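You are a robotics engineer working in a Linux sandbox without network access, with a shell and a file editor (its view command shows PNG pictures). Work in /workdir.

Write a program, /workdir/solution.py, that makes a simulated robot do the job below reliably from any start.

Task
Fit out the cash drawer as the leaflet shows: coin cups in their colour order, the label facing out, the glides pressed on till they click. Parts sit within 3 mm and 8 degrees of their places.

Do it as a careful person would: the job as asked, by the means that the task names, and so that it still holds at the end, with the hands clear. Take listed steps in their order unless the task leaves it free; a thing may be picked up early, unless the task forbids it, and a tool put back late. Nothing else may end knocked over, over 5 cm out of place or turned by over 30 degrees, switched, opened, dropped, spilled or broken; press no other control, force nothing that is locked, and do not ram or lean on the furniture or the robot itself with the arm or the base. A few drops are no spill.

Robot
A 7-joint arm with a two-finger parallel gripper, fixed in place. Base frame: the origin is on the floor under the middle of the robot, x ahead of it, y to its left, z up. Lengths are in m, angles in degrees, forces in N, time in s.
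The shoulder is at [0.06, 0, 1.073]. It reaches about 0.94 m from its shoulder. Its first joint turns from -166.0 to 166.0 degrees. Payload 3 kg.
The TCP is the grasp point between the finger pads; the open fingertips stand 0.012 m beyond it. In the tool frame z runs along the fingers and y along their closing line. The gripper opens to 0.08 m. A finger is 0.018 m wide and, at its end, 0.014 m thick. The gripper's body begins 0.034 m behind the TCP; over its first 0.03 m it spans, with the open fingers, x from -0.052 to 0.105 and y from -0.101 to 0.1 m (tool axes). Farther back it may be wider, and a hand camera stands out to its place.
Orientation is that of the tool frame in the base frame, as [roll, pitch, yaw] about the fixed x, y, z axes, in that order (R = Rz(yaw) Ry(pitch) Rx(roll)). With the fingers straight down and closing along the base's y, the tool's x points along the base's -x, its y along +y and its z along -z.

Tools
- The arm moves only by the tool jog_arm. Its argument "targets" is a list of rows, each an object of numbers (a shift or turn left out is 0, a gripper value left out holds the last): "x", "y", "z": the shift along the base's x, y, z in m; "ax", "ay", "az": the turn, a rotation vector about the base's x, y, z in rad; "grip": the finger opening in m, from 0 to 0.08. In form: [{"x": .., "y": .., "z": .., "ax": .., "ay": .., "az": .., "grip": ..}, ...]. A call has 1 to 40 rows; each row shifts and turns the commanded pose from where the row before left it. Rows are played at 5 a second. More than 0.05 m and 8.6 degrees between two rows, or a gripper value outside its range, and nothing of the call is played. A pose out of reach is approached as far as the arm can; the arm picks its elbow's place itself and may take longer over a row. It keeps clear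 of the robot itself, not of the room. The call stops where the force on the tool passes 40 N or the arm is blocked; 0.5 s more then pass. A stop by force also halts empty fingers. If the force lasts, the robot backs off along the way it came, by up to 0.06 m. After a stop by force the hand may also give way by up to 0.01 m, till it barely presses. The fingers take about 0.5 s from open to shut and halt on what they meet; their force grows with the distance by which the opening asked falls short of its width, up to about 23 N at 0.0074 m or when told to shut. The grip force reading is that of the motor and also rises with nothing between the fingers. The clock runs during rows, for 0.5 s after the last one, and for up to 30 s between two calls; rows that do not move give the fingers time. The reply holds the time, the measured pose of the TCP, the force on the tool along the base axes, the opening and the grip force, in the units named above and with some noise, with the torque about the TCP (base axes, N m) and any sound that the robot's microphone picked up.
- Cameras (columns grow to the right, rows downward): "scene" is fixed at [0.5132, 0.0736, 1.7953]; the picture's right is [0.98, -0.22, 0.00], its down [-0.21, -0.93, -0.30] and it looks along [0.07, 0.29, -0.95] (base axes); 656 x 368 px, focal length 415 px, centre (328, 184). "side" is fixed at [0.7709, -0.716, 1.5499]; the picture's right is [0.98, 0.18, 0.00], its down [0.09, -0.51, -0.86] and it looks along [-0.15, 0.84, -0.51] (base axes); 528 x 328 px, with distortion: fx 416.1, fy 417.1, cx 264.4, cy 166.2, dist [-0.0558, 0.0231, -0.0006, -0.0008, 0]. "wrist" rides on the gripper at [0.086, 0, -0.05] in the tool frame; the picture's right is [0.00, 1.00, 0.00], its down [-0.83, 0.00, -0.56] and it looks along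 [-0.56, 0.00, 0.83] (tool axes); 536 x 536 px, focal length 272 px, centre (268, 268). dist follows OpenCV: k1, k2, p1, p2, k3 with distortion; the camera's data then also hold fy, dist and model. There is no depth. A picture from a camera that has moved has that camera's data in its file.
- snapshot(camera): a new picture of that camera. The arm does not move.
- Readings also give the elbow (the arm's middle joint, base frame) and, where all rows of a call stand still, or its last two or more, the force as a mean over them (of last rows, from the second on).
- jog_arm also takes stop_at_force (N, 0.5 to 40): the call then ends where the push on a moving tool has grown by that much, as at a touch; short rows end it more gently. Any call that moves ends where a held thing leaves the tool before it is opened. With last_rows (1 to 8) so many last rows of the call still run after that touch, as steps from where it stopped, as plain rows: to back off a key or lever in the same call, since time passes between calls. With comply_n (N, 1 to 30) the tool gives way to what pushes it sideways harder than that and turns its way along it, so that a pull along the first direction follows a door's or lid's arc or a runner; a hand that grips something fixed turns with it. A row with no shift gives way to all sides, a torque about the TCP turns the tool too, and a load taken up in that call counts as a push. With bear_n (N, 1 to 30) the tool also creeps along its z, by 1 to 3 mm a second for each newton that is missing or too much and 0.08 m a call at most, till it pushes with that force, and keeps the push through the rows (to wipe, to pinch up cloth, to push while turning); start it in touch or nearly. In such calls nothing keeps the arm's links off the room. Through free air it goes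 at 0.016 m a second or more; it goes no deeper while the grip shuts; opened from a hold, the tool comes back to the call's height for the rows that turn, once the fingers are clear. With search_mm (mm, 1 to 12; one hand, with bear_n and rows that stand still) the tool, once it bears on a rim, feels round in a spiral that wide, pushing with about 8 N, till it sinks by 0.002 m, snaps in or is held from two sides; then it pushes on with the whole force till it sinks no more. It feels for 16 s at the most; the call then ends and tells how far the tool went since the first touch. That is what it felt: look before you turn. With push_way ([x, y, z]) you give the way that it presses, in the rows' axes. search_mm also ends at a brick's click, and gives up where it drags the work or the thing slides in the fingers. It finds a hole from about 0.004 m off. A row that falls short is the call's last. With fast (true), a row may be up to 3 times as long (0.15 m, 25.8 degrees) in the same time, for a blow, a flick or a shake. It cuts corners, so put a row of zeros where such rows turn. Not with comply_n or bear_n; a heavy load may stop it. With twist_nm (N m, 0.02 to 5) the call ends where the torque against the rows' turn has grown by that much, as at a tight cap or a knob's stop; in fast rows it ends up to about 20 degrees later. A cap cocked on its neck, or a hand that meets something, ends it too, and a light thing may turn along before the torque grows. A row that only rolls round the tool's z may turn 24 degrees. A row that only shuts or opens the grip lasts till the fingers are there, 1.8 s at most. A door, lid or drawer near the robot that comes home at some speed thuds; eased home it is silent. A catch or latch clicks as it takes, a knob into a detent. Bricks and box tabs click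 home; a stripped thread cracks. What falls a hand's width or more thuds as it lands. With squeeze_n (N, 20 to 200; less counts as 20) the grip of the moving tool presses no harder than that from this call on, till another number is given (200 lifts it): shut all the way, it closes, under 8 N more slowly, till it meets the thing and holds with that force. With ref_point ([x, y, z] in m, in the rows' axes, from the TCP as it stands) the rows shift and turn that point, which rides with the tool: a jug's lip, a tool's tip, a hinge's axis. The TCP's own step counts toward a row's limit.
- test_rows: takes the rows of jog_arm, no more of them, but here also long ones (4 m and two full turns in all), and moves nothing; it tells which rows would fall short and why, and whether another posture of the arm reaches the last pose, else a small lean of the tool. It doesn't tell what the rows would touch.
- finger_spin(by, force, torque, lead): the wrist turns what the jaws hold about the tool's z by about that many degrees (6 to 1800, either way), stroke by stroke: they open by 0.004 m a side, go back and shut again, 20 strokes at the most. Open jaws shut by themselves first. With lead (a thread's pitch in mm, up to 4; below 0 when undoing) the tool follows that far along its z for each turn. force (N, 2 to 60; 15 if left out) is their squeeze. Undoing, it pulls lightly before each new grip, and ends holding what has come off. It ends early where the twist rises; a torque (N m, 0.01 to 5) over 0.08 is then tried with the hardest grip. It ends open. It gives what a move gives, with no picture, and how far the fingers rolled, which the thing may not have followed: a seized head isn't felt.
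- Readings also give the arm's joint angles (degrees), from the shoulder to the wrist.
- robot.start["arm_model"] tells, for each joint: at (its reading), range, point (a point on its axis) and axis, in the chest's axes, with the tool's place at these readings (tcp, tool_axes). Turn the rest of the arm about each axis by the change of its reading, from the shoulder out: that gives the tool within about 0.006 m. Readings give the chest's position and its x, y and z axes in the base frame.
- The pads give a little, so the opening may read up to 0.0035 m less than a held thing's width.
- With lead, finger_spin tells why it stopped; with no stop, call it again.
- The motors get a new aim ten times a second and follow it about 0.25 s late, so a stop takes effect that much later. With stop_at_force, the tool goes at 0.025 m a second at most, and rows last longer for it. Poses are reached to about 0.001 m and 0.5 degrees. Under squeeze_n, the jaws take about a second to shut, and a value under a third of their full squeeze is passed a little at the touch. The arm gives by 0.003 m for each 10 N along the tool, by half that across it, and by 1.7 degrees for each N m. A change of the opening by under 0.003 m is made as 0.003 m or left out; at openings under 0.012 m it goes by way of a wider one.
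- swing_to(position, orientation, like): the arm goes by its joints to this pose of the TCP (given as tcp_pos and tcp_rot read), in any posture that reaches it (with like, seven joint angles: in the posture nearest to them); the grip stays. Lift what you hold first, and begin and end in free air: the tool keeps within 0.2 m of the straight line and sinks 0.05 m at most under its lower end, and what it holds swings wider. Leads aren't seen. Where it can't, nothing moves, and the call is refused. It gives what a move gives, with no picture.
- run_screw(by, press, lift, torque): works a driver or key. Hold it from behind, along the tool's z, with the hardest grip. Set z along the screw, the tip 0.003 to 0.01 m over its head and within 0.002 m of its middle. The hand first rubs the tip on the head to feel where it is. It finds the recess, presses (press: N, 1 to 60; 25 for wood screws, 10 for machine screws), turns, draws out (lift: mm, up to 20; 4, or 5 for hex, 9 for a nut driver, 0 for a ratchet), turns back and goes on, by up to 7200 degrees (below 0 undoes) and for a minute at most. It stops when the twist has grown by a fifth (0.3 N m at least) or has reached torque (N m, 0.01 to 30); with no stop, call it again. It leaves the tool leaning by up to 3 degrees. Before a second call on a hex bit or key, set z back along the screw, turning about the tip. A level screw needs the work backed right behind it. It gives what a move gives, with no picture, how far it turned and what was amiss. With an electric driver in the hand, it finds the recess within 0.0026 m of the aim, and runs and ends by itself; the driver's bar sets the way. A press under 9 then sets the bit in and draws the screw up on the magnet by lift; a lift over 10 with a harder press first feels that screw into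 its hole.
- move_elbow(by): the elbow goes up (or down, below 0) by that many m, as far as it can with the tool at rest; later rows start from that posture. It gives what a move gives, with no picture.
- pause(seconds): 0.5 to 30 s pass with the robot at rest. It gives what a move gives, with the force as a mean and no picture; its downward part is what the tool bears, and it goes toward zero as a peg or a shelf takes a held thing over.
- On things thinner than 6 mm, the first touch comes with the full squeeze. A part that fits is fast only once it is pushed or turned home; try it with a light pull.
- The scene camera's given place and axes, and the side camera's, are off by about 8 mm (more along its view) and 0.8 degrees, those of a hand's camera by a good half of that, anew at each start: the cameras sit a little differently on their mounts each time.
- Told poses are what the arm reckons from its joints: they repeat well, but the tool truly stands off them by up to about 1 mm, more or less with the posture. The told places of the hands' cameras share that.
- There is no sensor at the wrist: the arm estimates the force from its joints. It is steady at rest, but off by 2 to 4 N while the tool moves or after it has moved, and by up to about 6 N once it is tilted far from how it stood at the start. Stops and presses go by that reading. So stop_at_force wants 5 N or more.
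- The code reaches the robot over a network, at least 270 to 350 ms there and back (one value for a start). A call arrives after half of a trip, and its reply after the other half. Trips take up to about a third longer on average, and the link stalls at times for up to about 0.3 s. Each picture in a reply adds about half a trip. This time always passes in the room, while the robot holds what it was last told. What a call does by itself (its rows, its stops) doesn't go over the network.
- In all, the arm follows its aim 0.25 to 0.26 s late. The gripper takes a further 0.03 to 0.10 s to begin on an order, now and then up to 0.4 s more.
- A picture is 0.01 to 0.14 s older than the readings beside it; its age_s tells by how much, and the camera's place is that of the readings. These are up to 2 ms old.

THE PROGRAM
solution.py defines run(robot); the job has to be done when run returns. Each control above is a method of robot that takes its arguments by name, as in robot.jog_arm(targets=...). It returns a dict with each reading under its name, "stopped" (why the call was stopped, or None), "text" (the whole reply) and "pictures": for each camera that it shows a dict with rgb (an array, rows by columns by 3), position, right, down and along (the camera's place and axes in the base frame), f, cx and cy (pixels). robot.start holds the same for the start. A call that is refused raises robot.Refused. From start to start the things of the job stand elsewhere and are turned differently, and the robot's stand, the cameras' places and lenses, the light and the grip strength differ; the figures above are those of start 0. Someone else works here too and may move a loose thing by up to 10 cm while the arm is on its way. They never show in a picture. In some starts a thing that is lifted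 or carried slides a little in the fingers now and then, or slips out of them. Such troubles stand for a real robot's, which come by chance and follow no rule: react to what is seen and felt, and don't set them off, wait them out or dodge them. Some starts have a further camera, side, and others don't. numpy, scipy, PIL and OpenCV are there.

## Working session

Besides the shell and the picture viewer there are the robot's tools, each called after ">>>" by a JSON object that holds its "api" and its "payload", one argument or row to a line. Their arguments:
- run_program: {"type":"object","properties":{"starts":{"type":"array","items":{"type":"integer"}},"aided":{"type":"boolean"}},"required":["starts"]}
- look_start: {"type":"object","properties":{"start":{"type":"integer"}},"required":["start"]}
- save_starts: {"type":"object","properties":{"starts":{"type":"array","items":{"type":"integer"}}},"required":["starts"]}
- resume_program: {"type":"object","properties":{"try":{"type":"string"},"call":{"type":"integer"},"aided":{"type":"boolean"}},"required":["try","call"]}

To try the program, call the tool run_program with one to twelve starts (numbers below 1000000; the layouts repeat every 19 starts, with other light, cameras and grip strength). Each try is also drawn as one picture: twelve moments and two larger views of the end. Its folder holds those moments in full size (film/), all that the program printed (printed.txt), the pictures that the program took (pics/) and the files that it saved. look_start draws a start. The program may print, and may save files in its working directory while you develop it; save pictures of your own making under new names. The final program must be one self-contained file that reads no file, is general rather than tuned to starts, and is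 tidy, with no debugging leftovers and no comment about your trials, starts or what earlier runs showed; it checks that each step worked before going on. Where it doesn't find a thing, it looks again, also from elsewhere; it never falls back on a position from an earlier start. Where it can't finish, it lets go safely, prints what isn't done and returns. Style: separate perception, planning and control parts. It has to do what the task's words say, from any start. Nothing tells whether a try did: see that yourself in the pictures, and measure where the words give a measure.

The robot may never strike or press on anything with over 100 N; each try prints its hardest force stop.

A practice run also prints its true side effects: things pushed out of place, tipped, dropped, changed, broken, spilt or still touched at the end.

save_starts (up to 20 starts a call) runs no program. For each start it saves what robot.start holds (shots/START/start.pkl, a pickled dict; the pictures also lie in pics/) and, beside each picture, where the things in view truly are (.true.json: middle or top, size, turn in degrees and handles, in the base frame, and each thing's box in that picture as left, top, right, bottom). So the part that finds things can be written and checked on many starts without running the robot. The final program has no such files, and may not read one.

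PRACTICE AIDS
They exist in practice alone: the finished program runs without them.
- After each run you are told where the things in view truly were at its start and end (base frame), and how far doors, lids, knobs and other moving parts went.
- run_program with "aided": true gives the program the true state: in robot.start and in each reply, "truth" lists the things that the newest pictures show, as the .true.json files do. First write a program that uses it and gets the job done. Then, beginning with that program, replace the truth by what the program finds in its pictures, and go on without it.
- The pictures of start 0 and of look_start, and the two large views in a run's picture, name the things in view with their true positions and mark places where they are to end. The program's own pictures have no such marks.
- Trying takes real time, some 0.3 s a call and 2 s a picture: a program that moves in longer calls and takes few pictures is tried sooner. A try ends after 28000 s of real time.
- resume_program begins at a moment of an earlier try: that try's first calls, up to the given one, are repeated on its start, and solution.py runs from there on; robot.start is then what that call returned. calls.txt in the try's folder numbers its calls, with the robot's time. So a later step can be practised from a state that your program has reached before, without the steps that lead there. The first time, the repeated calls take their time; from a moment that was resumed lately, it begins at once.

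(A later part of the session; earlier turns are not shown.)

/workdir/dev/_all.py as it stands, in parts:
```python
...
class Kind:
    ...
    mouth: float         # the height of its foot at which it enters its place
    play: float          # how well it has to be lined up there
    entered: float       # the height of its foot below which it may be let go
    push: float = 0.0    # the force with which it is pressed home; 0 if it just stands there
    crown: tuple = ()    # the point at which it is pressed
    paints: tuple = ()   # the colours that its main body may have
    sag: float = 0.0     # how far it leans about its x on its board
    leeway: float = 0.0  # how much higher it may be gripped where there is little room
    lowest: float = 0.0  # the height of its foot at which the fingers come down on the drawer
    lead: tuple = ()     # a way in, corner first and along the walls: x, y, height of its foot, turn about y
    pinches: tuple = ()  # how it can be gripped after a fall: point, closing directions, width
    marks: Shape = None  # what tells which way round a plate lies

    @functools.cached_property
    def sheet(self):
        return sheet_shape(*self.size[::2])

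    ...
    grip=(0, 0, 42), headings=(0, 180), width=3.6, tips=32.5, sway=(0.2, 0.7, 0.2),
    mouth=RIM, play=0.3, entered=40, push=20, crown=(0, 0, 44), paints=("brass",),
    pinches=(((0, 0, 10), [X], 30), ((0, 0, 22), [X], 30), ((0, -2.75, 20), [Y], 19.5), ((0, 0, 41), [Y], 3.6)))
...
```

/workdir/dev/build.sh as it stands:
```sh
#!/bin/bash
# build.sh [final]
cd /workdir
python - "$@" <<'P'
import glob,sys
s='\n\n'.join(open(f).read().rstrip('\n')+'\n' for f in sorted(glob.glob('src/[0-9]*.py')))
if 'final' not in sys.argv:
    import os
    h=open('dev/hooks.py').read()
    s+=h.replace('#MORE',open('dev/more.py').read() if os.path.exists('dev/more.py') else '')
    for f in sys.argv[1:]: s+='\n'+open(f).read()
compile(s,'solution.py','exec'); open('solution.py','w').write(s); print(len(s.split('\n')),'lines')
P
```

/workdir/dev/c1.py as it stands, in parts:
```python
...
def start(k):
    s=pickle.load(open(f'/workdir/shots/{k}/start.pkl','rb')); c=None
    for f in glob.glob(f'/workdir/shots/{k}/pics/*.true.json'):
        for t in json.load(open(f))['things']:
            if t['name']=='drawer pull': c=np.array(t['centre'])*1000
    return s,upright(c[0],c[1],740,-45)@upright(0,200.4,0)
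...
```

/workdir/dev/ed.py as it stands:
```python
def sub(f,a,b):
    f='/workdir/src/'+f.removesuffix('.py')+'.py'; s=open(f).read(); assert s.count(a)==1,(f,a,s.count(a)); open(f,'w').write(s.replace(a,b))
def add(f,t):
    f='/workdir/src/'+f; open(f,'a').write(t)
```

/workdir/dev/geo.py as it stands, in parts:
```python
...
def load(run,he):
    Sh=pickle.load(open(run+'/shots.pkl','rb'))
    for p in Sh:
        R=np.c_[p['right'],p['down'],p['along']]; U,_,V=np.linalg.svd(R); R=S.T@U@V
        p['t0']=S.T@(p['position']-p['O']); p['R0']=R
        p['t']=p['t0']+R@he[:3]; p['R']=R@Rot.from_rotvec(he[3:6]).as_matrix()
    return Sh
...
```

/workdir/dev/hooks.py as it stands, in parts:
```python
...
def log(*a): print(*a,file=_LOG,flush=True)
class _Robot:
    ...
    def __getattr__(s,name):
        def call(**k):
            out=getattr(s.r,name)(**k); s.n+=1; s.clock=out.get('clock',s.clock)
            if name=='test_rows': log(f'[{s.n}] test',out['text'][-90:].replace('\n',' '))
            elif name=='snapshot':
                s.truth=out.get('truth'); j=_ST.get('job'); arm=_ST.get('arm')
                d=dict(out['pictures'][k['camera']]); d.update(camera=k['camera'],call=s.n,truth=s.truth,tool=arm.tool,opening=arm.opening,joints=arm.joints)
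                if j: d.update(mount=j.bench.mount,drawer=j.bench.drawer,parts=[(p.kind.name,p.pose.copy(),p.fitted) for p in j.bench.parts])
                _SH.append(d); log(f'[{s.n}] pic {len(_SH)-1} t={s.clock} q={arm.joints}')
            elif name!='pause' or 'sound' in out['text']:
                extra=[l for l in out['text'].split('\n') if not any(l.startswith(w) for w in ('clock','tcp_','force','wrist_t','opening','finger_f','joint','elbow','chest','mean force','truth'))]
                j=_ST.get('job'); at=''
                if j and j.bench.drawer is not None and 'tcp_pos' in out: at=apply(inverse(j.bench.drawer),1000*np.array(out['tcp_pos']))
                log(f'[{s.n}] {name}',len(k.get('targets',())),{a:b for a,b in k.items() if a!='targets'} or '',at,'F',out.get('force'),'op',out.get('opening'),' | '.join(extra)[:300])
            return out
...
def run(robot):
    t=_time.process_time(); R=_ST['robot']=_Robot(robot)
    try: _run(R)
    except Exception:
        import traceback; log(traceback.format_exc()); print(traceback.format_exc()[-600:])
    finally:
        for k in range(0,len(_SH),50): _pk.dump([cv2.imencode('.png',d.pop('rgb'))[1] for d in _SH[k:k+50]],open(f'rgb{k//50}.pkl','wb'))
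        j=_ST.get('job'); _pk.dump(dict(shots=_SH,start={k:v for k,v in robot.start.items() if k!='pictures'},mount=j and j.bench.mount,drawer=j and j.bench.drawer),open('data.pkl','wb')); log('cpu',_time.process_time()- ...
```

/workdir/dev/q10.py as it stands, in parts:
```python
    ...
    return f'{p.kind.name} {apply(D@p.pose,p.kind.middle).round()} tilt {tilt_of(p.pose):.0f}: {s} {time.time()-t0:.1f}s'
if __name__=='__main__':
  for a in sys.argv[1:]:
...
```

```bash
cd /workdir; sed -n 1,94p src/10_geometry.py; cat src/60_planning.py
```

```text
# ----------------------------------------------------------------------------
# Geometry helpers.  Lengths are in mm, angles in degrees, poses are 4x4.
# ----------------------------------------------------------------------------

X, Y, Z = np.eye(3)


def pose(position=(0, 0, 0), turn=(0, 0, 0)):
    """A pose from a position and a rotation vector."""
    T = np.eye(4)
    T[:3, :3] = cv2.Rodrigues(np.radians(np.asarray(turn, float)))[0]
    T[:3, 3] = position
    return T


def upright(x, y, z, yaw=0.0):
    return pose((x, y, z), (0, 0, yaw))


def offset(six):
    return pose(six[:3], six[3:6])


def inverse(T):
    out = np.eye(4)
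    out[:3, :3] = T[:3, :3].T
    out[:3, 3] = -T[:3, :3].T @ T[:3, 3]
    return out


def apply(T, points):
    return np.asarray(points, float) @ T[:3, :3].T + T[:3, 3]


def turn_of(R):
    """The rotation vector of a rotation matrix or pose."""
    return Rotation.from_matrix(R[:3, :3]).as_rotvec(degrees=True)


def yaw_of(T):
    return math.degrees(math.atan2(T[1, 0], T[0, 0]))


def tilt_of(T):
    return math.degrees(math.acos(np.clip(T[2, 2], -1, 1)))


def about(pivot, six):
    """A shift and a turn about the pivot."""
    return pose(pivot) @ offset(six) @ pose(-np.asarray(pivot, float))


def levelled(T, pivot=(0, 0, 0)):
    """The upright pose with the same yaw that has the pivot at the same place."""
    return upright(*apply(T, pivot), yaw_of(T)) @ pose(-np.asarray(pivot, float))


def change(a, b):
    """The shift and the rotation vector that lead from pose a to pose b."""
    return np.r_[b[:3, 3] - a[:3, 3], turn_of(b[:3, :3] @ a[:3, :3].T)]


def steps(a, b, length, angle=7.0):
    """Poses on the straight way from a to b, no more than that length and angle apart."""
    way = change(a, b)
    count = max(1, math.ceil(max(np.linalg.norm(way[:3]) / length, np.linalg.norm(way[3:]) / angle)))
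    return [moved(a, way * (i + 1) / count) for i in range(count)]


def moved(T, six):
    """The pose shifted and turned about its own origin, along the base's axes."""
    out = offset(six) @ T
    out[:3, 3] = T[:3, 3] + six[:3]
    return out


def wrap(angle, period=360.0):
    return (angle + period / 2) % period - period / 2


def unit(v):
    v = np.asarray(v, float)
    return v / np.maximum(np.linalg.norm(v, axis=-1, keepdims=True), 1e-12)


def shifted(T, by):
    out = T.copy()
    out[:3, 3] += by
    return out


def grid(*axes):
    """All combinations of the values on the axes, one a row."""
    return np.stack(np.meshgrid(*axes, indexing="ij"), -1).reshape(-1, len(axes)).astype(float)
# ----------------------------------------------------------------------------
# Planning: poses that the arm reaches and that touch nothing
# ----------------------------------------------------------------------------

TWIST_RANGE = (-188.0, 98.0)
SKYLINE = 80.0


def hand_pose(position, heading, lean=0.0):
    """Fingers down, the camera looking toward the heading; a lean swings the fingertips that way."""
    return upright(*position, heading) @ pose(turn=(0, 180, 0)) @ pose(turn=(0, -lean, 0))


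def tip_depth(lean):
    """How far the fingertips reach below the tool's point."""
    return FINGERTIP * math.cos(math.radians(lean)) + 8 * abs(math.sin(math.radians(lean)))


def way_out(tool):
    """The direction in which open fingers leave a part: up, unless their closing line slopes."""
    return Z if abs(tool[2, 1]) < 0.1 else -tool[:3, 2]


def grip_pose(kind, heading, lean, higher=0.0):
    """The tool's pose in the frame of a part that it holds."""
    x, y, z = kind.grip
    return hand_pose((x, y, max(z, kind.tips + tip_depth(lean)) + higher), heading, lean)


class Reach:
    """What the arm can reach, from the lengths in its model."""

    def __init__(self, start):
        model = start["arm_model"]
        axes, origin = np.array(start["chest axes"]), 1000 * np.array(start["chest position"])
        self.shoulder, elbow, wrist, tcp = 1000 * np.array([*(model["point"][i] for i in (1, 3, 4)), model["tcp"]]) @ axes + origin
        self.length = np.linalg.norm(elbow - self.shoulder) + np.linalg.norm(wrist - elbow)
        fingers = np.array(model["tool_axes"][2]) @ axes
        self.back, self.aside = (tcp - wrist) @ fingers, np.linalg.norm(np.cross(tcp - wrist, fingers))

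    def slack(self, T):
        """How much farther the arm could stretch."""
        x, y, z = apply(inverse(T), self.shoulder)
        return self.length - math.hypot(math.hypot(x, y) - self.aside, z + self.back)

    def bearing(self, position):
        return math.degrees(math.atan2(*(position - self.shoulder)[1::-1]))

    def posture(self, T):
        """Position, tilt of the fingers as a rotation vector, and twist of the last joint."""
        axis = np.cross(-Z, T[:3, 2])
        tilt = unit(axis) * math.degrees(math.atan2(np.linalg.norm(axis), -T[2, 2]))
        heading = yaw_of(pose(turn=-tilt) @ T) + 180
        middle = np.mean(TWIST_RANGE)
        return np.r_[T[:3, 3], tilt, middle + wrap(self.bearing(T[:3, 3]) - heading - middle)]

    def tool(self, posture):
        return moved(hand_pose(posture[:3], self.bearing(posture[:3]) - posture[6]), np.r_[0, 0, 0, posture[3:6]])

    def allows(self, T, slack=3.0):
        return self.slack(T) >= slack and TWIST_RANGE[0] <= self.posture(T)[6] <= TWIST_RANGE[1]


class Planner:
    """Chooses viewpoints, grips and routes among the things on the bench."""

    def __init__(self, reach, bench):
        self.reach, self.bench = reach, bench

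    def clearance(self, points, but=None):
        """The distance from points to the nearest thing."""
        least = np.inf
        for shape, T in self.bench.things(but):
            local, corners = apply(inverse(T), points), np.vstack(shape.corners)
            near = ((local > corners.min(0) - 25) & (local < corners.max(0) + 25)).all(1)
            if near.any():
                least = min(least, shape.distance(local[near]))
        return least

    def viewpoint(self, target, heading, distance, lean=0.0):
        """A pose from which the camera looks at a point of the drawer's frame, about as asked."""
        hand = hand_points(80)
        choices = grid(span(90, 10), np.arange(0, 45, 5), (0, 30, 60))
        for turn, more, back in choices[np.argsort(abs(choices) @ (1, 1.5, 1))]:
            T = self.bench.drawer @ hand_pose(target, heading + turn, lean + more)
            T = T @ pose(-apply(self.bench.lens, (distance + back) * Z))
            points = apply(T, hand)
            if (self.reach.allows(T, 15) and points[:, 2].min() > self.bench.drawer[2, 3] + SKYLINE
                    and self.clearance(points) > 20):
                return T
        raise Setback("no viewpoint is within reach")

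    def rating(self, T, part, opening, least):
        """The cost of a tool pose at a part; infinite if the arm can't take it or the hand has not the least room."""
        hand = hand_points(opening)
        body = apply(inverse(self.bench.drawer) @ T, hand[hand[:, 2] < -30])
        over_boards = body[body[:, 1] > TABLE_EDGE - 15, 2].min(initial=99) - max(LOOSE)
        if over_boards < least or not self.reach.allows(T):
            return np.inf
        room = min(self.clearance(apply(T, hand), part), over_boards)
        cost = 0.5 * max(0, 25 - self.reach.slack(T)) + 2 * max(0, 5 - room) + 0.02 * abs(self.reach.posture(T)[6])
        cost += 50 * sum(np.linalg.norm(T[:3, 3] - B[:3, 3]) < 12 and abs(T[:3, 1] @ B[:3, 1]) > 0.87 for B in self.bench.blocked)
        return cost if room > least else np.inf

    def hold(self, part, start, goal):
        """The best hold for carrying a part from a pose to a goal pose, which may be None.

        Gives the tool's pose in the part's frame and the goal turned as suits the arm, or None.
        """
        kind, best, least = part.kind, None, np.inf
        turns = np.arange(0, 360, kind.period or 10)

        @functools.cache
        def cost(at_goal, *grip):
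            T = (goal if at_goal else levelled(start, kind.grip)) @ grip_pose(kind, *grip)
            if at_goal and kind is LABEL:
                T = shifted(T, max(0.0, self.bench.drawer[2, 3] + RIM + 18 - T[2, 3]) * Z)
            return self.rating(T, part, opening_for(kind.width), 0.5 if at_goal or goal is None else 2.0)

        for price, *way in sorted((0.4 * abs(lean) + higher, lean, higher) for lean in span(48, 4) for higher in {0, kind.leeway}):
            for heading in kind.headings if price < least else ():
                first = price + cost(False, heading, *way)
                for turn in turns if first < least else ():
                    total = first + (0 if goal is None else cost(True, (heading + turn) % 360, *way))
                    if total < least:
                        best, least = (grip_pose(kind, heading, *way), goal if goal is None else goal @ upright(0, 0, 0, turn)), total
        return best

    def free_spots(self, part):
        """Spots well within the boards' edges with nothing else near, the nearest to a part first."""
        spots = [grid(np.linspace(low[0] + 55, high[0] - 55, 3), np.linspace(low[1] + 55, high[1] - 55, 6), high[2:])
                 for low, high in BOARDS]
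        spots = [spot for spot in apply(self.bench.drawer, np.vstack(spots)) if self.clearance(spot[None] + Z, part) > 24]
        return sorted(spots, key=lambda spot: np.linalg.norm(spot - part.pose[:3, 3]))

    def stopover(self, part, goal):
        """A hold and a free spot for setting a part down where it can be gripped anew for its goal."""
        kind, first = part.kind, self.hold(part, part.pose, None)
        for spot in self.free_spots(part)[:12] if first and kind.is_loose else ():
            for turn in sorted(span(180, 30), key=abs):
                T = upright(*spot, yaw_of(part.pose) + turn)
                if (self.rating(T @ first[0], part, opening_for(kind.width), 0.5) < 8
                        and self.clearance(apply(T, kind.samples), part) > 6 and self.hold(part, T, goal)):
                    return first[0], T
        raise NoRoom(f"the {kind.name} can't be gripped where it is")

    def off_ground(self, points):
        return GROUND.distance(apply(inverse(self.bench.drawer), points))

    def pinches(self, part):
        """(cost, tool pose in the part's frame, width) for the ways in which a fallen part can be gripped from above."""
        kind, back = part.kind, inverse(part.pose)
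        ground = apply(part.pose, kind.corners)[:, 2].min()
        for point, axes, width in kind.pinches:
            point, hand = apply(part.pose, point), hand_points(opening_for(width))
            slopes = {round(math.degrees(math.atan2(-x, y)) / 3) * 3: abs(z)
                      for x, y, z in sorted(np.array(axes) @ back[:3, :3], key=lambda axis: -abs(axis[2])) if abs(z) < 0.3}
            for (heading, slope), turn, lean in itertools.product(slopes.items(), (0, 180), span(48, 8)):
                least = max(0.0, ground + 1.5 + tip_depth(lean) - point[2])
                for higher, aside in itertools.product({max(least, up) for up in (0, 5, 9) if least < 10}, (0, -4, 4)):
                    T = hand_pose(point + higher * Z, heading + turn, lean) @ pose(aside * X)
                    if self.off_ground(apply(T, hand)) > 1 and kind.shape.distance(apply(back @ T, hand)) > 0.3:
                        cost = self.rating(T, part, opening_for(width), 0.5)
                        yield cost + 30 * slope + 1.5 * (higher + abs(aside)), back @ T, width

    def righting(self, part):
        """A grip on a fallen part, its width, and a tool pose in which the part stands on a free spot as upright as can be."""
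        ways = [(cost + tilt_of(hand_pose((0, 0, 0), 0, lean) @ inverse(grip)), grip, width, lean)
                for cost, grip, width in self.pinches(part) if cost < np.inf for lean in np.arange(-48, 33, 4)]
        spots = self.free_spots(part)
        for _, grip, width, lean in sorted(ways, key=lambda way: way[0]):
            body, hand = apply(inverse(grip), part.kind.samples), hand_points(opening_for(width))
            for spot, heading in itertools.product(spots, range(0, 360, 30)):
                T = hand_pose(spot, heading, lean)
                T = shifted(T, (spot - apply(T @ inverse(grip), part.kind.middle)) * (1, 1, 0))
                T = shifted(T, (spot[2] - apply(T, np.vstack([body, hand[hand[:, 2] > -30]]))[:, 2].min()) * Z)
                if self.rating(T, part, opening_for(width), 4.0) < 8 and self.clearance(apply(T, body), part) > 12:
                    return grip, width, T
        raise NoRoom(f"the fallen {part.kind.name} can't be gripped where it lies")

    def plate_rating(self, T, part, opening, width):
        """The cost of a tool pose at a fallen plate; infinite if the hand would touch it too soon, or what it lies on."""
        apart, shut = apply(T, hand_points(opening)), apply(T, hand_points(width))
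        if (TABLE.distance(apply(inverse(self.bench.drawer), np.vstack([apart, shut]))) < 0 or self.off_ground(apart) < 0
                or self.off_ground(shut) < 0 or part.kind.shape.distance(apply(inverse(part.pose), apart)) < 1.5):
            return np.inf
        return self.rating(T, part, opening, 0.5)

    def face_grips(self, part):
        """Ways to take a fallen plate by its faces, best first: tool pose, opening, and the grip that comes of it.

        The fingers may stand askew of the plate, which they turn as they shut.
        """
        kind, ways = part.kind, collections.defaultdict(list)
        length, _, height = kind.size
        for x, overlap, heading, lean in itertools.product(span(0.36, 0.09) * length, (28, 20, 15, 13, 11), (0, 180), (0, -15, 15)):
            point = (x, 0, max(height + FINGERTIP - overlap, kind.grip[2]))
            grip, at_home = hand_pose(point, heading, lean), None
            for skew in span(45, 15):
                T, opening = part.pose @ about(point, (0, 0, 0, skew, 0, 0)) @ grip, 14 + abs(skew) // 2
                cost = self.plate_rating(T, part, opening, kind.width) if T[2, 2] < 0.2 else np.inf
                if cost < np.inf:
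                    at_home = at_home or self.rating(part.home @ grip, part, opening_for(kind.width), 0.5)
                    cost += at_home + 0.3 * (abs(skew) + abs(lean)) + 20 * abs(x) / length - overlap / 2
                    ways[heading, lean, skew, x > 0].append((cost, T, opening, grip))
        best = [min(alike, key=lambda way: way[0]) for alike in ways.values()]
        return [way for cost, *way in sorted(best, key=lambda way: way[0]) if cost < np.inf]

    def edge_grips(self, part):
        """(cost, tool pose in the part's frame, width) for the ways in which a lying plate can be taken by its edges."""
        kind, down = part.kind, -np.sign(part.pose[2, 1]) * Y
        spans = [(Z, x) for x in span(0.3, 0.06) * kind.size[0]] + [(X, 0)] * (not kind.is_long)
        for (across, x), side, lean, depth in itertools.product(spans, (1, -1), span(24, 12), (8.6, 5, 2, 0)):
            grip, width = pose(kind.middle + x * X), across @ kind.size
            grip[:3, :3] = np.c_[np.cross(side * across, down), side * across, down]
            T = part.pose @ grip @ pose((depth - tip_depth(lean)) * Z, (0, lean, 0))
            T = hand_pose(T[:3, 3], yaw_of(T) + 180) if tilt_of(T) > 176 else T
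            cost = self.plate_rating(T, part, opening_for(width), width)
            cost += 0.5 * abs(lean) + 20 * abs(x) / kind.size[0] - 2 * depth
            if cost < np.inf:
                yield cost, inverse(part.pose) @ T @ pose(2 * Z * (depth < 3)), width

    def laying_out(self, part):
        """A grip on a lying plate's edges, its width, and a tool pose in which the plate's top juts over the table's edge."""
        flat = pose((0, 0.61 * part.kind.size[2], 1), (90, 0, 0)) @ upright(0, 0, 0, 180 * (part.pose[2, 1] < 0))
        for _, grip, width in sorted(self.edge_grips(part), key=lambda way: way[0]):
            for x in (310 - part.kind.size[0] / 10, 260, 230):
                T = self.bench.drawer @ pose((x, TABLE_EDGE, 0), (12, 0, 0)) @ flat @ grip
                if self.rating(T, part, opening_for(width), 2.0) < np.inf:
                    return grip, width, T
        raise NoRoom(f"the fallen {part.kind.name} can't be gripped where it lies")

    def slides(self, part):
        """The shifts, the shortest first, after which a lying plate could be taken by its edges."""
        drawer, start = self.bench.drawer, part.pose
        sides = plate_outline(part.kind, start[None])[0][0]
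        ground = cv2.erode(height_map(GROUND.corners, 0), np.ones((3, 3)))
        flat = pose(turn=(0, 0, yaw_of(start))) @ pose(turn=(math.copysign(90, start[2, 1]), 0, 0)) @ pose(-part.kind.middle)

        def passes(way):
            there = apply(inverse(drawer), sides + way)
            return (ground[cells(there)].max() < there[:, 2].max() + 1 and there[:, 1].mean() > TABLE_EDGE + 20
                    and self.clearance(sides + way, part) > min(self.clearance(sides, part), 0) - 1)

        for way in np.vstack([circle(length, 0, 12) for length in (15, 30, 45, 60, 80)]) @ drawer[:3, :3].T:
            if all(passes(share * way) for share in (0.25, 0.5, 0.75, 1)):
                there = apply(inverse(drawer), sides + way)
                part.pose = pose(apply(drawer, (*there.mean(0)[:2], ground[cells(there)].max() + 1))) @ flat
                fits = any(self.edge_grips(part))
                part.pose = start
                if fits:
                    yield way

    def escapes(self, part):
        """The shifts that draw a part into the open, the best first."""
        middle = apply(part.pose, part.kind.middle)

        def room(point):
            return min(self.clearance(point[None], part), self.off_ground(point + circle(0.1, 0, 1)) + 8, 35)

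        ways = [way for way in np.vstack([circle(length, 0, 16) for length in (10, 20, 35)]) @ self.bench.drawer[:3, :3].T
                if all(room(middle + share * way) > room(middle) - 1 for share in (0.25, 0.5, 0.75))]
        return sorted(ways, key=lambda way: 0.05 * np.linalg.norm(way) - room(middle + way))

    def tug(self, part):
        """A pose of the shut fingers on top of a hemmed-in part, and a shift that frees it."""
        body = apply(part.pose, part.kind.shape.corners[0])
        middle, top = body.mean(0), body[:, 2].max()
        if part.kind.is_plate and abs(part.pose[2, 1]) < 0.7:
            raise Setback(f"the {part.kind.name} can't be gripped where it stands")
        for way in itertools.chain(self.slides(part) if part.kind.is_plate else (), self.escapes(part)):
            for ahead, heading in itertools.product((0, 5), range(0, 360, 15)):
                T = hand_pose((*middle[:2], top + FINGERTIP) + ahead * unit(way), heading)
                if all(self.rating(shifted(T, share * way), part, 0, 0.5) < np.inf for share in (0, 0.5, 1)):
                    return T, way
        raise Setback(f"the {part.kind.name} is hemmed in")

    def press_pose(self, part, tool):
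        """The tool, turned as it is, with its fingertips on a part's crown; a thin edge gets one fingertip."""
        low = np.clip(-40 * tool[2, 0], -7, 7)
        aside = 6 if part.kind.width < 5 else 0
        return shifted(tool, apply(part.pose, part.kind.crown) - apply(tool, (low, aside, 12)))

    def relief(self, carried):
        """A map of the heights to keep above, in cells of the drawer's frame; it is low only for a carried part."""
        bench = self.bench
        if carried is None or any(map(bench.missing, KINDS)):
            return height_map(bench.solids(carried), SKYLINE)
        stores = [grid(kind.store[:2], kind.store[2:], [max(LOOSE) + kind.size[2]]) for kind in KINDS
                  if kind.is_loose and any(part is not carried for part in bench.spare(kind))]
        heights = height_map(bench.solids(carried) + stores, max(LOOSE))
        return cv2.dilate(heights, cv2.getStructuringElement(cv2.MORPH_ELLIPSE, (13, 13))) + 3

    def route(self, start, goal, body, carried):
        """Poses that lead up, across and down to the goal, with the body's points clear of everything."""
        heights, length = self.relief(carried), 20 if carried else 40

        def raised(T):
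            points = apply(inverse(self.bench.drawer) @ T, body)
            return shifted(T, max(0.0, (heights[cells(points)] - points[:, 2]).max()) * Z)

        first, last = self.reach.posture(raised(start)), self.reach.posture(raised(goal))
        porch = np.r_[apply(self.bench.drawer, (0, -110, 0))[:2], max(first[2], last[2]), 0, 0, 0]
        leaving, nearing = ([end * (1, 1, 1, 0, 0, 0, 1)] * int(np.linalg.norm(end[3:6]) > 55) for end in (first, last))
        for detour in ([], [np.r_[porch, first[6]], np.r_[porch, last[6]]]):
            corners = [first, *leaving, *detour, *nearing, last]
            across = [raised(start)] + [raised(T) for a, b in zip(corners, corners[1:]) for T in self.sweep(a, b, length)]
            if all(self.reach.slack(T) > 0 and LEAFLET.distance(apply(inverse(self.bench.drawer) @ T, body)) > 4 for T in across):
                break
        poses = [start] + across + [goal]
        return [T for a, b in zip(poses, poses[1:]) if np.abs(change(a, b)).max() > 0.3 for T in steps(a, b, length + 2, 8)]

    def sweep(self, a, b, length):
        way = b - a
        turn = abs(way[6] - wrap(self.reach.bearing(b[:3]) - self.reach.bearing(a[:3])))
        count = max(1, math.ceil(max(np.linalg.norm(way[:3]) / length, math.hypot(turn, *way[3:6]) / 7)))
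        return [self.reach.tool(a + way * (i + 1) / count) for i in range(count)]
```

```bash
cd /workdir; cat src/45_colours.py src/47_fallen.py src/48_plates.py
```

```text
# ----------------------------------------------------------------------------
# Perception: colours, and the leaflet
# ----------------------------------------------------------------------------

# For each colour: its ranges of hue, saturation and brightness.
PAINTS = {"red": (335, 378, 0.35, 1, 0.03, 2), "yellow": (38, 70, 0.38, 1, 0.03, 2), "green": (80, 170, 0.22, 1, 0.03, 2),
          "blue": (195, 255, 0.28, 1, 0.03, 2), "brass": (33, 52, 0.48, 1, 0.1, 2), "white": (0, 361, 0, 0.22, 0.35, 2),
          "black": (0, 361, 0, 0.3, 0, 0.25), "grey": (0, 361, 0, 0.25, 0.08, 2)}


def painted(rgb, name, strictness=1.0):
    """Which of the white-balanced pixels have a colour."""
    hsv = cv2.cvtColor((rgb / 255).astype(np.float32).reshape(-1, 1, 3), cv2.COLOR_RGB2HSV).reshape(rgb.shape)
    low, high = np.reshape(PAINTS[name], (3, 2)).T
    if name == "brass":    # where it mirrors the wood it is deeper and redder
        hsv[..., 0] += 6 * ((hsv[..., 1] > 0.75) & (hsv[..., 0] < low[0]))
    hsv[..., 0] = low[0] + (hsv[..., 0] - low[0]) % 360
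    return ((hsv >= low * (1, strictness, 1)) & (hsv <= high)).all(-1)


def surface_colours(pictures, T, points, others=()):
    """The colours at those of a thing's points that show in the pictures."""
    points = apply(T, points)
    return np.vstack([p.colours(points)[p.shows(points, others)] for p in pictures])


def paint_of(pictures, kind, T, others, white):
    """Which of its kind's colours a part's main body shows at this pose, or None."""
    core = kind.middle + grid(*[span(0.3, 0.15)] * 3) * np.ptp(kind.shape.corners[0], axis=0)
    colours = surface_colours(pictures, T, core, others) / white
    share, name = max((painted(colours, name).mean(), name) for name in kind.paints) if len(colours) else (0, None)
    return name if share > 0.3 else None


def outshines_ground(picture, middle):
    """Whether what the picture shows at a glide's middle is whiter than all round it."""
    across = np.linalg.svd((middle - picture.eye)[None])[2][1:]
    inner, outer = (picture.colours(middle + circle(radius, 0)[:, :2] @ across).min(1) for radius in (4.5, 13))
    return np.percentile(inner, 75) > 1.12 * np.percentile(outer, 65)


def bore_is_on_top(pictures, T, others):
    """Whether the pictures show a glide's dark bore at the end that this pose takes for its top."""
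    votes = 0.0
    for picture in pictures:
        facing = unit(apply(inverse(T), picture.eye))[2]
        middle, rim = (surface_colours([picture], T, circle(radius, 12 * (facing > 0), 8), others) for radius in (1, 5))
        if abs(facing) > 0.25 and len(middle) and len(rim):
            votes += facing * (0.75 - np.median(middle) / max(np.median(rim), 1))
    return votes > 0


def barrel_tint(pictures, T, others, white):
    """How colourful the pictures are where a lock at this pose would have its steel barrel."""
    points = apply(BARREL, np.vstack([circle(3.5, 2, 8), circle(3.5, 4, 8)]))
    colours = surface_colours(pictures, T, points, [*others, (Shape().block(*LOCK_BODY), T)]) / white
    return np.median(1 - colours.min(1) / np.maximum(colours.max(1), 1)) if len(colours) else 0.3


def leaflet_patches(picture, drawer, mask):
    """The largest patches of a mask that lie on the leaflet, as (how far right, centre, area)."""
    mask = cv2.morphologyEx(mask.astype(np.uint8), cv2.MORPH_CLOSE, np.ones((3, 3)))
    _, _, stats, centres = cv2.connectedComponentsWithStats(mask)
    eye, rays, areas = apply(inverse(drawer), picture.eye), picture.rays(centres) @ drawer[:3, :3], stats[:, 4]
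    keep = np.flatnonzero(LEAFLET.hides(eye + 1000 * rays, eye) & (areas > 20) & (areas < 3000))
    return [(rays[i, 0] / rays[i, 1], centres[i], areas[i]) for i in keep[np.argsort(-areas[keep])][:7]]


def read_cup_order(picture, drawer, white):
    """The cups' colours from left to right in the leaflet's drawings of the drawer, or None."""
    smooth = cv2.GaussianBlur(picture.rgb.astype(np.float32), (0, 0), 1.0) / white
    votes = collections.Counter()
    for strictness in (0.7, 1.0, 1.3):
        masks = {name: painted(smooth, name, strictness) & (smooth.max(2) > 20) for name in CUP.paints}
        patches = [[(*patch, name) for patch in leaflet_patches(picture, drawer, mask)] for name, mask in masks.items()]
        for row in itertools.product(*patches):
            _, centres, areas, names = zip(*sorted(row, key=lambda patch: patch[0]))
            gaps = np.diff(centres, axis=0)
            pitch = np.linalg.norm(gaps.mean(0))
            even = np.linalg.norm(gaps - gaps.mean(0), axis=1).max() < 0.25 * pitch
            if even and max(areas) < 2.2 * min(areas) and pitch < 1.9 * math.sqrt(np.mean(areas)):
                votes[names] += sum(areas)
    order, weight = (votes.most_common(1) or [(None, 0)])[0]
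    return order if weight > 0.75 * sum(votes.values()) else None


def print_on(pictures, T):
    """How strongly print shows on the front of a label at this pose."""
    points = apply(T, grid(span(17, 0.7), [-1], np.arange(17, 24)))
    marks = [0.0]
    for picture in pictures:
        if unit(apply(inverse(T), picture.eye))[1] < -0.2 and picture.shows(points).all():
            tone = np.log(picture.colours(points)[:, 1] + 8).reshape(-1, 7)
            marks.append(abs(tone[4:] - tone[:-4]).mean())
    return max(marks)
# ----------------------------------------------------------------------------
# Perception: parts that have fallen, and may lie any way up
# ----------------------------------------------------------------------------

def backdrop(grey):
    """The picture without the bright spots that are no longer than a glide."""
    ends = (22.5 + circle(22, 0)[:, :2]).astype(int)
    lines = [cv2.line(np.zeros((45, 45), np.uint8), a, b, 1) for a, b in zip(ends, ends[12:])]
    return np.max([cv2.morphologyEx(grey, cv2.MORPH_OPEN, line) for line in lines], 0)


def paint_map(picture, paint, white, known):
    """From -1 to 1: how surely each pixel has a colour; 0 where one of the known things may lend it."""
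    smooth = cv2.GaussianBlur(picture.rgb.astype(np.float32), (0, 0), 0.7) / white
    share = np.mean([painted(smooth, paint, strictness) for strictness in (1.0, 1.1, 1.2)], 0)
    if paint == "white":
        share *= smooth.min(2) > 1.1 * backdrop(smooth.min(2))
    share = cv2.morphologyEx(share.astype(np.float32), cv2.MORPH_OPEN, np.ones((4, 4)))
    rows, columns = np.nonzero(share)
    rays, lent = picture.rays(np.c_[columns, rows]), np.zeros(len(rows), bool)
    for shape, T in known:
        lent |= shape.hides(apply(inverse(T), picture.eye + 1000 * rays), apply(inverse(T), picture.eye), 2.0)
    share[rows[lent], columns[lent]] = 0.5
    if paint == "brass":
        share[(share < 0.5) & painted(smooth, "black")] = 0.5
    return 2 * share - 1


def traces(pictures, maps, frame, region, others):
    """Points of a region at which all pictures that could show the colour do, and two at least; the clearest first."""
    points = apply(frame, grid(np.arange(*region[:2], 3), np.arange(*region[2:], 3), np.arange(4, 76, 3)))
    hits = np.array([map_coordinates(m, p.project(points).T[::-1], order=0) for p, m in zip(pictures, maps)])
    points, hits = points[(hits > 0).sum(0) > 1], hits[:, (hits > 0).sum(0) > 1]
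    hits *= [picture.shows(points, others) for picture in pictures]
    points, found = points[((hits > 0).sum(0) > 1) & (hits > -0.5).all(0)], []
    while len(points):
        crowd = cKDTree(points).query_ball_point(points, 12, return_length=True)
        if crowd.max() < 10:
            break
        found.append(points[np.linalg.norm(points - points[crowd.argmax()], axis=1) < 25].mean(0))
        points = points[np.linalg.norm(points - found[-1], axis=1) > 35]
    return found


def attitudes(kind):
    """Turns about a kind's middle, spread evenly over all the ways that it can lie."""
    return [upright(0, 0, 0, yaw) @ pose(turn=(0, tip, 0)) @ upright(0, 0, 0, spin) @ pose(-kind.middle)
            for tip in range(0, 181, 18 if kind.period else 90)
            for yaw in np.linspace(0, 360, max(1, round(20 * math.sin(math.radians(tip)))), endpoint=False)
            for spin in range(0, kind.period or 1, 18)]


def lay_on_colour(pictures, maps, kind, seed, others):
    """Poses near the seed in which a kind's main body covers the most of its colour and the least else, the best first."""
    half, shifts = 70, grid(*[span(15, 2.5)] * 3)
    views, found = [], []
    for picture, values in zip(pictures, maps):
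        centre = picture.project(seed).round()
        pixels = centre + grid(span(half, 1), span(half, 1))
        rays = unit(picture.rays(pixels))
        shown = picture.shows(picture.eye + rays * (np.linalg.norm(seed - picture.eye) - 6), others)
        patch = map_coordinates(values, pixels.T[::-1], order=0)
        patch = np.where(shown, patch, np.maximum(patch, 0)).reshape(2 * half + 1, -1).T.astype(np.float32)
        views.append((picture, centre, patch, np.clip(picture.project(seed + shifts) - centre, -25, 25).round().astype(int) + 25))
    for turn in attitudes(kind):
        body, cover = apply(shifted(turn, seed), kind.shape.corners[0]), 0
        for picture, centre, patch, steps_aside in views:
            stencil = np.zeros((2 * half - 49, 2 * half - 49), np.float32)
            cv2.fillConvexPoly(stencil, cv2.convexHull((picture.project(body) - centre + half - 25).round().astype(np.int32)), 1)
            cover = cover + cv2.matchTemplate(patch, stencil, cv2.TM_CCORR)[steps_aside[:, 1], steps_aside[:, 0]]
        found.append((cover.max(), shifted(turn, seed + shifts[cover.argmax()])))
    return [T for _, T in sorted(found, key=lambda item: -item[0])]


def find_lying(pictures, maps, kind, seed, others):
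    """The pose and the fit of a part that lies anyhow near the seed."""
    jitter = np.random.default_rng(0).normal(size=(250, 6)) * np.repeat([1.3, 6.0], 3)
    jitter = np.array([about(kind.middle, six) for six in jitter])

    def shaken(T):
        scores = sum(Sighting(picture, kind.shape, T, others).scores(T @ jitter, 1.6) for picture in pictures)
        return scores.max(), T @ jitter[scores.argmax()]

    def refined(T, lean):
        return settle(pictures, kind.shape, T, (3, 3, 3, lean, lean, 8), others, (6, 6, 4, 4, 2.5, 2), kind.middle)

    guesses = sorted(map(shaken, lay_on_colour(pictures, maps, kind, seed, others)[:200]), key=lambda item: -item[0])
    T, fit = max((refined(T, 8) for _, T in guesses[:24]), key=lambda found: found[1].merit)
    if kind is GLIDE and bore_is_on_top(pictures, T, others):
        return T @ about(kind.middle, (0, 0, 0, 180, 0, 0)), fit
    standing = refined(levelled(T, kind.middle), 0)
    return standing if tilt_of(T) < 30 and standing[1].support > fit.support - 0.06 else (T, fit)
# ----------------------------------------------------------------------------
# Perception: fallen plates, by the straight edges that are new in a picture
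#
# A pair is a picture and an earlier one from the same viewpoint.
# ----------------------------------------------------------------------------

def new_edges(pair, points, runs):
    """From 0 to 1: how much more clearly than before edges pass through points in these directions."""
    def contrast(picture):
        pixels = picture.project(points)
        normals = unit((picture.project(points + 0.1 * runs) - pixels)[..., ::-1] * (1, -1))
        return picture.contrast(pixels, normals, 0, 1.3), picture.inside(pixels)

    (now, inside), (before, _) = map(contrast, pair)
    return np.maximum(now - before, 0) * inside


def strange_segments(picture, table, known):
    """The straight lines of a picture that do not run on known things."""
    segments = cv2.createLineSegmentDetector().detect(picture.rgb[..., 0].copy())[0].reshape(-1, 2, 2)
    behind = picture.on_level(np.array([(3, 1), (2, 2), (1, 3)]) @ segments / 4, table).reshape(-1, 3)
    covered = np.any([shape.hides(apply(inverse(T), behind), apply(inverse(T), picture.eye), 2.5) for shape, T in known], axis=0)
    return segments[~covered.reshape(-1, 3).all(1)]


def straight_edges(pairs, table, known, shortest, longest):
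    """The ends of new straight edges over the table, none too steep, each with the pairs that show it best."""
    heights, edges = table + grid(*[np.arange(0, 100, 2)] * 2)[..., None], []
    for pair in pairs:
        for segment in strange_segments(pair[0], table, known):
            ends = pair[0].on_level(segment, heights)
            lengths, runs = np.linalg.norm(ends[:, 1] - ends[:, 0], axis=1), unit(ends[:, 1] - ends[:, 0])
            keep = (lengths > shortest) & (lengths < longest) & (abs(runs[:, 2]) < 0.5)
            points, runs = np.linspace(ends[keep, 0], ends[keep, 1], 10, axis=1), runs[keep, None]
            if keep.any() and np.linalg.norm(segment[1] - segment[0]) > 0.7 * shortest and new_edges(pair, points[:1], runs[:1]).mean() > 0.2:
                scores, ends = np.array([new_edges(other, points, runs).mean(1) for other in pairs]), ends[keep]
                first = scores.sum(0).argmax()
                second = (scores.sum(0) * (abs(ends - ends[first])[..., 2].mean(1) > 10)).argmax()
                edges += [(*ends[i], [pairs[j] for j in np.argsort(-scores[:, i])[:4]])
                          for i in (first, second) if np.sort(scores[:, i])[-2] > 0.15]
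    return edges


def plate_outline(kind, poses):
    """For each pose of a plate: points on its four sides, the sides' directions there, and points on its face."""
    length, _, height = kind.size
    along, turns = span(0.45, 0.1), np.swapaxes(poses[:, :3, :3], 1, 2)
    sides = np.vstack([grid([0], (-0.5, 0.5), along)[:, (2, 0, 1)], grid((-0.5, 0.5), [0], along)])
    face = grid(along, [0], span(0.4, 0.4))
    sides, face = ((kind.middle + points * (length, 0, height)) @ turns + poses[:, None, :3, 3] for points in (sides, face))
    return sides, np.repeat([X, Z], 2 * len(along), 0) @ turns, face


def lay_on_edge(kind, a, b, pairs, in_the_open):
    """How well a plate shows that has the edge from a to b in one of its long sides, and its likeliest pose."""
    along, slides = unit(b - a), span((kind.size[0] - np.linalg.norm(b - a)) / 2 + 4, 2)
    frame, aside = pose((a + b) / 2), unit(np.cross(Z, along))
    frame[:3, :3] = np.c_[along, aside, np.cross(along, aside)]
    poses = np.array([[frame @ pose(turn=(roll, 0, 0))] * len(slides) for roll in range(0, 360, 4)])
    poses[..., :3, 3] += slides[:, None] * along
    poses = poses.reshape(-1, 4, 4)
    points, runs, _ = plate_outline(kind, poses)
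    keep, scores = in_the_open(points).mean(1) > 0.74, np.zeros(len(poses))
    if keep.any():
        scores[keep] = np.sqrt(sum(new_edges(pair, points[keep], runs[keep]) for pair in pairs).reshape(keep.sum(), 4, -1).mean(2)).mean(1)
    return scores.max(), poses[scores.argmax()]


def plate_merit(pairs, kind, T, others, white):
    """From 0 to 1: how clearly a plate's four sides are new edges, with grey between them."""
    (points,), (runs,), (face,) = plate_outline(kind, T[None])
    facing = [pair for pair in pairs if abs(unit(pair[0].eye - face.mean(0)) @ T[:3, 1]) > 0.2] or pairs
    shown = np.reshape([pair[0].shows(points, others) for pair in facing], (len(facing), 4, -1))
    edges = shown * np.reshape([new_edges(pair, points, runs) for pair in facing], shown.shape)
    colours = surface_colours([pair[0] for pair in facing], np.eye(4), face, others) / white
    grey = painted(colours, "grey").mean() if len(colours) > 20 else 0
    return grey * np.sqrt((edges.sum((0, 2)) + 0.2) / (shown.sum((0, 2)) + 4)).mean() ** 2


def right_way_round(pictures, kind, T, before, others):
    """Of the four poses with this outline the one that the plate's marks suit, else the one most like an earlier pose."""
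    def merit(U):
        seen = [Sighting(picture, kind.marks, U, others) for picture in pictures]
        marked = sum((view.scores(U[None], 0.7)[0] - 0.15) * len(view.points) / len(kind.marks.points) for view in seen)
        return marked + 0.04 * (U[:3, 0] @ before[:3, 0] + U[:3, 2] @ before[:3, 2])

    return max((T @ about(kind.middle, (0, 0, 0, *turn)) for turn in (0 * X, *180 * np.eye(3))), key=merit)
```

```bash
cd /workdir; awk 'length>120{print FILENAME":"FNR": "length}' src/*.py | wc -l; awk 'length>120{print FILENAME":"FNR":"$0}' src/*.py | sed 's/src\///'; python -m pyflakes --version; python -m pycodestyle --version; cat > dev/unused.py <<'E'
import ast,glob,re,collections
s=''.join(open(f).read()+'\n' for f in sorted(glob.glob('/workdir/src/[0-9]*.py')))
t=ast.parse(s); use=collections.Counter()
for n in ast.walk(t):
    if isinstance(n,ast.Name) and isinstance(n.ctx,ast.Load): use[n.id]+=1
    if isinstance(n,ast.Attribute) and isinstance(n.ctx,ast.Load): use[n.attr]+=1
for n in ast.walk(t):
    if isinstance(n,(ast.FunctionDef,ast.ClassDef)) and not use[n.name] and not n.name.startswith('__'): print('def',n.name)
    if isinstance(n,ast.Attribute) and isinstance(n.ctx,ast.Store) and not use[n.attr]: print('attr',n.attr)
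    if isinstance(n,ast.Name) and isinstance(n.ctx,ast.Store) and not use[n.id] and n.id!='_': print('name',n.id)
    if isinstance(n,ast.FunctionDef):
        loc={m.id for m in ast.walk(n) if isinstance(m,ast.Name) and isinstance(m.ctx,ast.Load)}
        for a in n.args.args:
            if a.arg not in loc and a.arg!='self': print('arg',n.name,a.arg)
        for m in ast.walk(n):
            if isinstance(m,ast.Name) and isinstance(m.ctx,ast.Store) and m.id not in loc and m.id!='_': print('local',n.name,m.id)
E
python dev/unused.py
```

```text
56
10_geometry.py:118:    return tuple(np.clip(points[..., axis] / CELL + MAP_CELLS / 2, 0, MAP_CELLS - 1).round().astype(np.int32) for axis in (1, 0))
20_shapes.py:39:            shape.line((side * 138, LONG_GUIDE + wall * 1.3, 10), (side * 138, LONG_GUIDE + wall * 1.3, 42), wall * side)
20_shapes.py:120:    shape = Shape(1.5).block(*LOCK_BODY).body(apply(BARREL, np.vstack([circle(5.9, 0), circle(5.9, 4.6), circle(5, 5.5)])))
20_shapes.py:136:    """The pull's frame lies midway between the tips of its pins. Of its bar only the ends count, as its highlights mislead."""
25_kinds.py:97:             *(((x, y, 17), [Z], 33.4) for x, y in grid((-20, 20), (-12, 12))), *(((0, y, 45), [X], 3) for y in (-10, 10))))
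35_search.py:7:    xs, ys = (low + cell * np.arange(-pad, int((high - low) / cell) + 1 + pad) for low, high in (region[:2], region[2:]))
35_search.py:23:        return np.where(shown, picture.contrast(pixels, unit(run[..., ::-1] * (1, -1)), light, blur) - 0.25, 0).astype(np.float32)
35_search.py:35:                heading, sense = (None, np.sign(tangent[2])) if abs(tangent[2]) > 0.7 else (step * math.pi / 8, (-1) ** half)
35_search.py:36:                marks.append((picture, point[2], heading, light * sense, *(pad + np.round(point[:2] / cell).astype(int))))
35_search.py:58:    fit = fit_edges([(picture, shape, others) for picture in pictures], placement, np.maximum(prior, 1e-3), reaches=reaches)
40_drawer.py:14:        for _, T in sweep([picture], DRAWER, np.eye(4), region, levels, np.arange(0, 360, 3), 7, 1.4, count=4, apart=(15, 15)):
40_drawer.py:34:    tries = sweep([picture], DRAWER, guess, (-room, room, -room, room), span(room, 6), span(room / 10, 1), 3, 2.0, count=3)
40_drawer.py:42:    scales = [np.linalg.cholesky(np.linalg.inv(3 * fit.covariance + np.diag(POSTURE_ERROR ** 2))).T for *_, fit in sights]
45_colours.py:6:PAINTS = {"red": (335, 378, 0.35, 1, 0.03, 2), "yellow": (38, 70, 0.38, 1, 0.03, 2), "green": (80, 170, 0.22, 1, 0.03, 2),
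47_fallen.py:54:    """Poses near the seed in which a kind's main body covers the most of its colour and the least else, the best first."""
47_fallen.py:64:        views.append((picture, centre, patch, np.clip(picture.project(seed + shifts) - centre, -25, 25).round().astype(int) + 25))
47_fallen.py:69:            cv2.fillConvexPoly(stencil, cv2.convexHull((picture.project(body) - centre + half - 25).round().astype(np.int32)), 1)
48_plates.py:22:    covered = np.any([shape.hides(apply(inverse(T), behind), apply(inverse(T), picture.eye), 2.5) for shape, T in known], axis=0)
48_plates.py:35:            if keep.any() and np.linalg.norm(segment[1] - segment[0]) > 0.7 * shortest and new_edges(pair, points[:1], runs[:1]).mean() > 0.2:
48_plates.py:50:    sides, face = ((kind.middle + points * (length, 0, height)) @ turns + poses[:, None, :3, 3] for points in (sides, face))
48_plates.py:65:        scores[keep] = np.sqrt(sum(new_edges(pair, points[keep], runs[keep]) for pair in pairs).reshape(keep.sum(), 4, -1).mean(2)).mean(1)
48_plates.py:81:    """Of the four poses with this outline the one that the plate's marks suit, else the one most like an earlier pose."""
50_bench.py:39:        return [(DRAWER, self.drawer), (LEAFLET, self.drawer)] + [(p.kind.shape, p.pose) for p in self.parts if p is not but]
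50_bench.py:135:        """Adds a plate of a kind that is new in these pairs of pictures, lying anyhow or standing in a slot or guide."""
50_bench.py:149:                part = Part(kind, settle(pictures, kind.sheet, T, (2, 2, 2, 3, 1, 1), others, pivot=kind.middle)[0], astray=True)
50_bench.py:151:                    found.append((plate_merit(pairs, kind, part.pose, others, self.white) - 0.03 * self.troubles(part), part))
50_bench.py:203:        if fit.support < (0.68 if kind is GLIDE and kind in self.upset else 0.55 - 0.08 * found_again) or fit.count < 20:
50_bench.py:226:            guesses += [T for _, T in sweep([picture], kind.shape, part.pose, (-24, 24, -24, 24), [0], yaws, 1.5, 2.0, 2, others)]
60_planning.py:36:        self.shoulder, elbow, wrist, tcp = 1000 * np.array([*(model["point"][i] for i in (1, 3, 4)), model["tcp"]]) @ axes + origin
60_planning.py:102:        cost += 50 * sum(np.linalg.norm(T[:3, 3] - B[:3, 3]) < 12 and abs(T[:3, 1] @ B[:3, 1]) > 0.87 for B in self.bench.blocked)
60_planning.py:120:        for price, *way in sorted((0.4 * abs(lean) + higher, lean, higher) for lean in span(48, 4) for higher in {0, kind.leeway}):
60_planning.py:126:                        best, least = (grip_pose(kind, heading, *way), goal if goal is None else goal @ upright(0, 0, 0, turn)), total
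60_planning.py:133:        spots = [spot for spot in apply(self.bench.drawer, np.vstack(spots)) if self.clearance(spot[None] + Z, part) > 24]
60_planning.py:151:        """(cost, tool pose in the part's frame, width) for the ways in which a fallen part can be gripped from above."""
60_planning.py:157:                      for x, y, z in sorted(np.array(axes) @ back[:3, :3], key=lambda axis: -abs(axis[2])) if abs(z) < 0.3}
60_planning.py:167:        """A grip on a fallen part, its width, and a tool pose in which the part stands on a free spot as upright as can be."""
60_planning.py:182:        """The cost of a tool pose at a fallen plate; infinite if the hand would touch it too soon, or what it lies on."""
60_planning.py:184:        if (TABLE.distance(apply(inverse(self.bench.drawer), np.vstack([apart, shut]))) < 0 or self.off_ground(apart) < 0
60_planning.py:196:        for x, overlap, heading, lean in itertools.product(span(0.36, 0.09) * length, (28, 20, 15, 13, 11), (0, 180), (0, -15, 15)):
60_planning.py:210:        """(cost, tool pose in the part's frame, width) for the ways in which a lying plate can be taken by its edges."""
60_planning.py:224:        """A grip on a lying plate's edges, its width, and a tool pose in which the plate's top juts over the table's edge."""
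60_planning.py:238:        flat = pose(turn=(0, 0, yaw_of(start))) @ pose(turn=(math.copysign(90, start[2, 1]), 0, 0)) @ pose(-part.kind.middle)
60_planning.py:261:        ways = [way for way in np.vstack([circle(length, 0, 16) for length in (10, 20, 35)]) @ self.bench.drawer[:3, :3].T
60_planning.py:307:            across = [raised(start)] + [raised(T) for a, b in zip(corners, corners[1:]) for T in self.sweep(a, b, length)]
60_planning.py:308:            if all(self.reach.slack(T) > 0 and LEAFLET.distance(apply(inverse(self.bench.drawer) @ T, body)) > 4 for T in across):
60_planning.py:311:        return [T for a, b in zip(poses, poses[1:]) if np.abs(change(a, b)).max() > 0.3 for T in steps(a, b, length + 2, 8)]
70_arm.py:21:        self.clicks += "heard:" in reply["text"] and any(sound in reply["text"].split("heard:")[1] for sound in ("snap", "click"))
70_arm.py:25:        return [dict(zip(("x", "y", "z", "ax", "ay", "az"), map(float, np.r_[way[:3] / 1000, np.radians(way[3:])]))) for way in ways]
70_arm.py:37:        return "fall short" not in self.robot.test_rows(targets=self._rows(poses[::-1 - len(poses) // 41][::-1]))["text"]
75_hand.py:57:            if not self.arm.steer(stage, np.clip((self.arm.tool - stage)[:3, 3] @ way_out(goal) / 4, 1.0, 5.0), stop_at_force=TOUCH):
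75_hand.py:156:        A divider's slide in the fingers can't be seen; it shows in that it ends twice at one height far below the mouth.
75_hand.py:160:            self.travel(self.bench.drawer @ shifted(place, (max(RIM, mouth) + 18 - place[2, 3]) * Z) @ inverse(self.held))
75_hand.py:191:            if self.arm.could_follow(self.planner.route(self.arm.tool, hover, hand_points(80), None) + steps(hover, tool, 30)):
80_job.py:76:        """Brings what is known of the parts round a place up to date; fallen ones of the kind are looked at from near."""
80_job.py:86:                if not bench.missing(kind) or bench.identify(kind, self.views(apply(inverse(bench.drawer), point), 190, 3), paint, point):
80_job.py:117:        """Takes a part so that it can be put in the place, by way of a stopover if need be; gives the place as turned."""
python3.13: No module named pyflakes
python3.13: No module named pycodestyle
```

```bash
cd /workdir/dev; cat > e1.py <<'E'
from ed import *
sub('25_kinds','''entered=40, push=20, crown=(0, 0, 44), paints=("brass",),''','''entered=40, push=20, crown=(0, 0, 44), paints=("brass",), lowest=25.5,''')
sub('25_kinds','''# the height of its foot at which the fingers come down on the drawer''','''# the height of its foot from which it is pressed down instead of carried''')
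s=open('hooks.py').read()
s=s.replace("_ST={}\n","_ST={}; _REC=[]\n",1)
s=s.replace("""            out=getattr(s.r,name)(**k); s.n+=1;""","""            try: out=getattr(s.r,name)(**k)
            except s.Refused as e: _REC.append((name,k,str(e))); log('  REFUSED',name,str(e)[:200]); raise
            _REC.append((name,k,{a:({c:{x:y for x,y in p.items() if x!='rgb'} for c,p in b.items()} if a=='pictures' else b) for a,b in out.items() if a!='truth'}))
            s.n+=1;""",1)
s=s.replace("""        j=_ST.get('job'); _pk.dump(dict(shots""","""        _pk.dump(dict(calls=_REC,start={k:v for k,v in robot.start.items()}),open('rec.pkl','wb'))
        j=_ST.get('job'); _pk.dump(dict(shots""",1)
open('hooks.py','w').write(s)
E
python e1.py; cat > replay.py <<'E'
# replay.py RUN... : runs the final build against a recorded run and compares the commands
import sys,pickle,glob,cv2,numpy as np,time
src=''.join(open(f).read()+'\n\n' for f in sorted(glob.glob('/workdir/src/[0-9]*.py')))
class Differs(BaseException): pass
def flat(k):
    if isinstance(k,dict): return [x for a in sorted(k) for x in flat(k[a])]
    if isinstance(k,(list,tuple)): return [x for a in k for x in flat(a)]
    return [0.0 if isinstance(k,str) else float(k)]
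class Robot:
    class Refused(Exception): pass
    def __init__(s,run):
        R=pickle.load(open(f'/workdir/runs/{run}/rec.pkl','rb')); s.calls=R['calls']; s.start=R['start']; s.n=0; s.worst=0
        s.png=[p for k in range(len(glob.glob(f'/workdir/runs/{run}/rgb*.pkl'))) for p in pickle.load(open(f'/workdir/runs/{run}/rgb{k}.pkl','rb'))]
    def __getattr__(s,name):
        def call(**k):
            if s.n>=len(s.calls): raise Differs('past the end')
            n,k0,out=s.calls[s.n]; s.n+=1; a,b=flat(k),flat(k0)
            if n!=name or len(a)!=len(b): raise Differs(f'call {s.n}: {name} {len(a)} for {n} {len(b)}')
            d=np.abs(np.subtract(a,b)).max(initial=0); s.worst=max(s.worst,d)
            if d>2e-5: raise Differs(f'call {s.n}: {name} differs by {d}')
            if isinstance(out,str): raise s.Refused(out)
            if name=='snapshot': out['pictures'][k['camera']]=dict(out['pictures'][k['camera']],rgb=cv2.imdecode(s.png.pop(0),1))
            return out
        return call
for run in sys.argv[1:]:
    G={'__name__':'solution'}; sys.modules['solution']=sys.modules['__main__']; exec(compile(src,'all','exec'),G); r=Robot(run); t=time.time()
    try: G['run'](r); print(run,'SAME' if r.n==len(r.calls) else 'SHORT',r.n,r.worst,round(time.time()-t),flush=True)
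    except Differs as e: print(run,'DIFFERS',e,flush=True)
E
cd ..; dev/build.sh
```

```text
2454 lines
```

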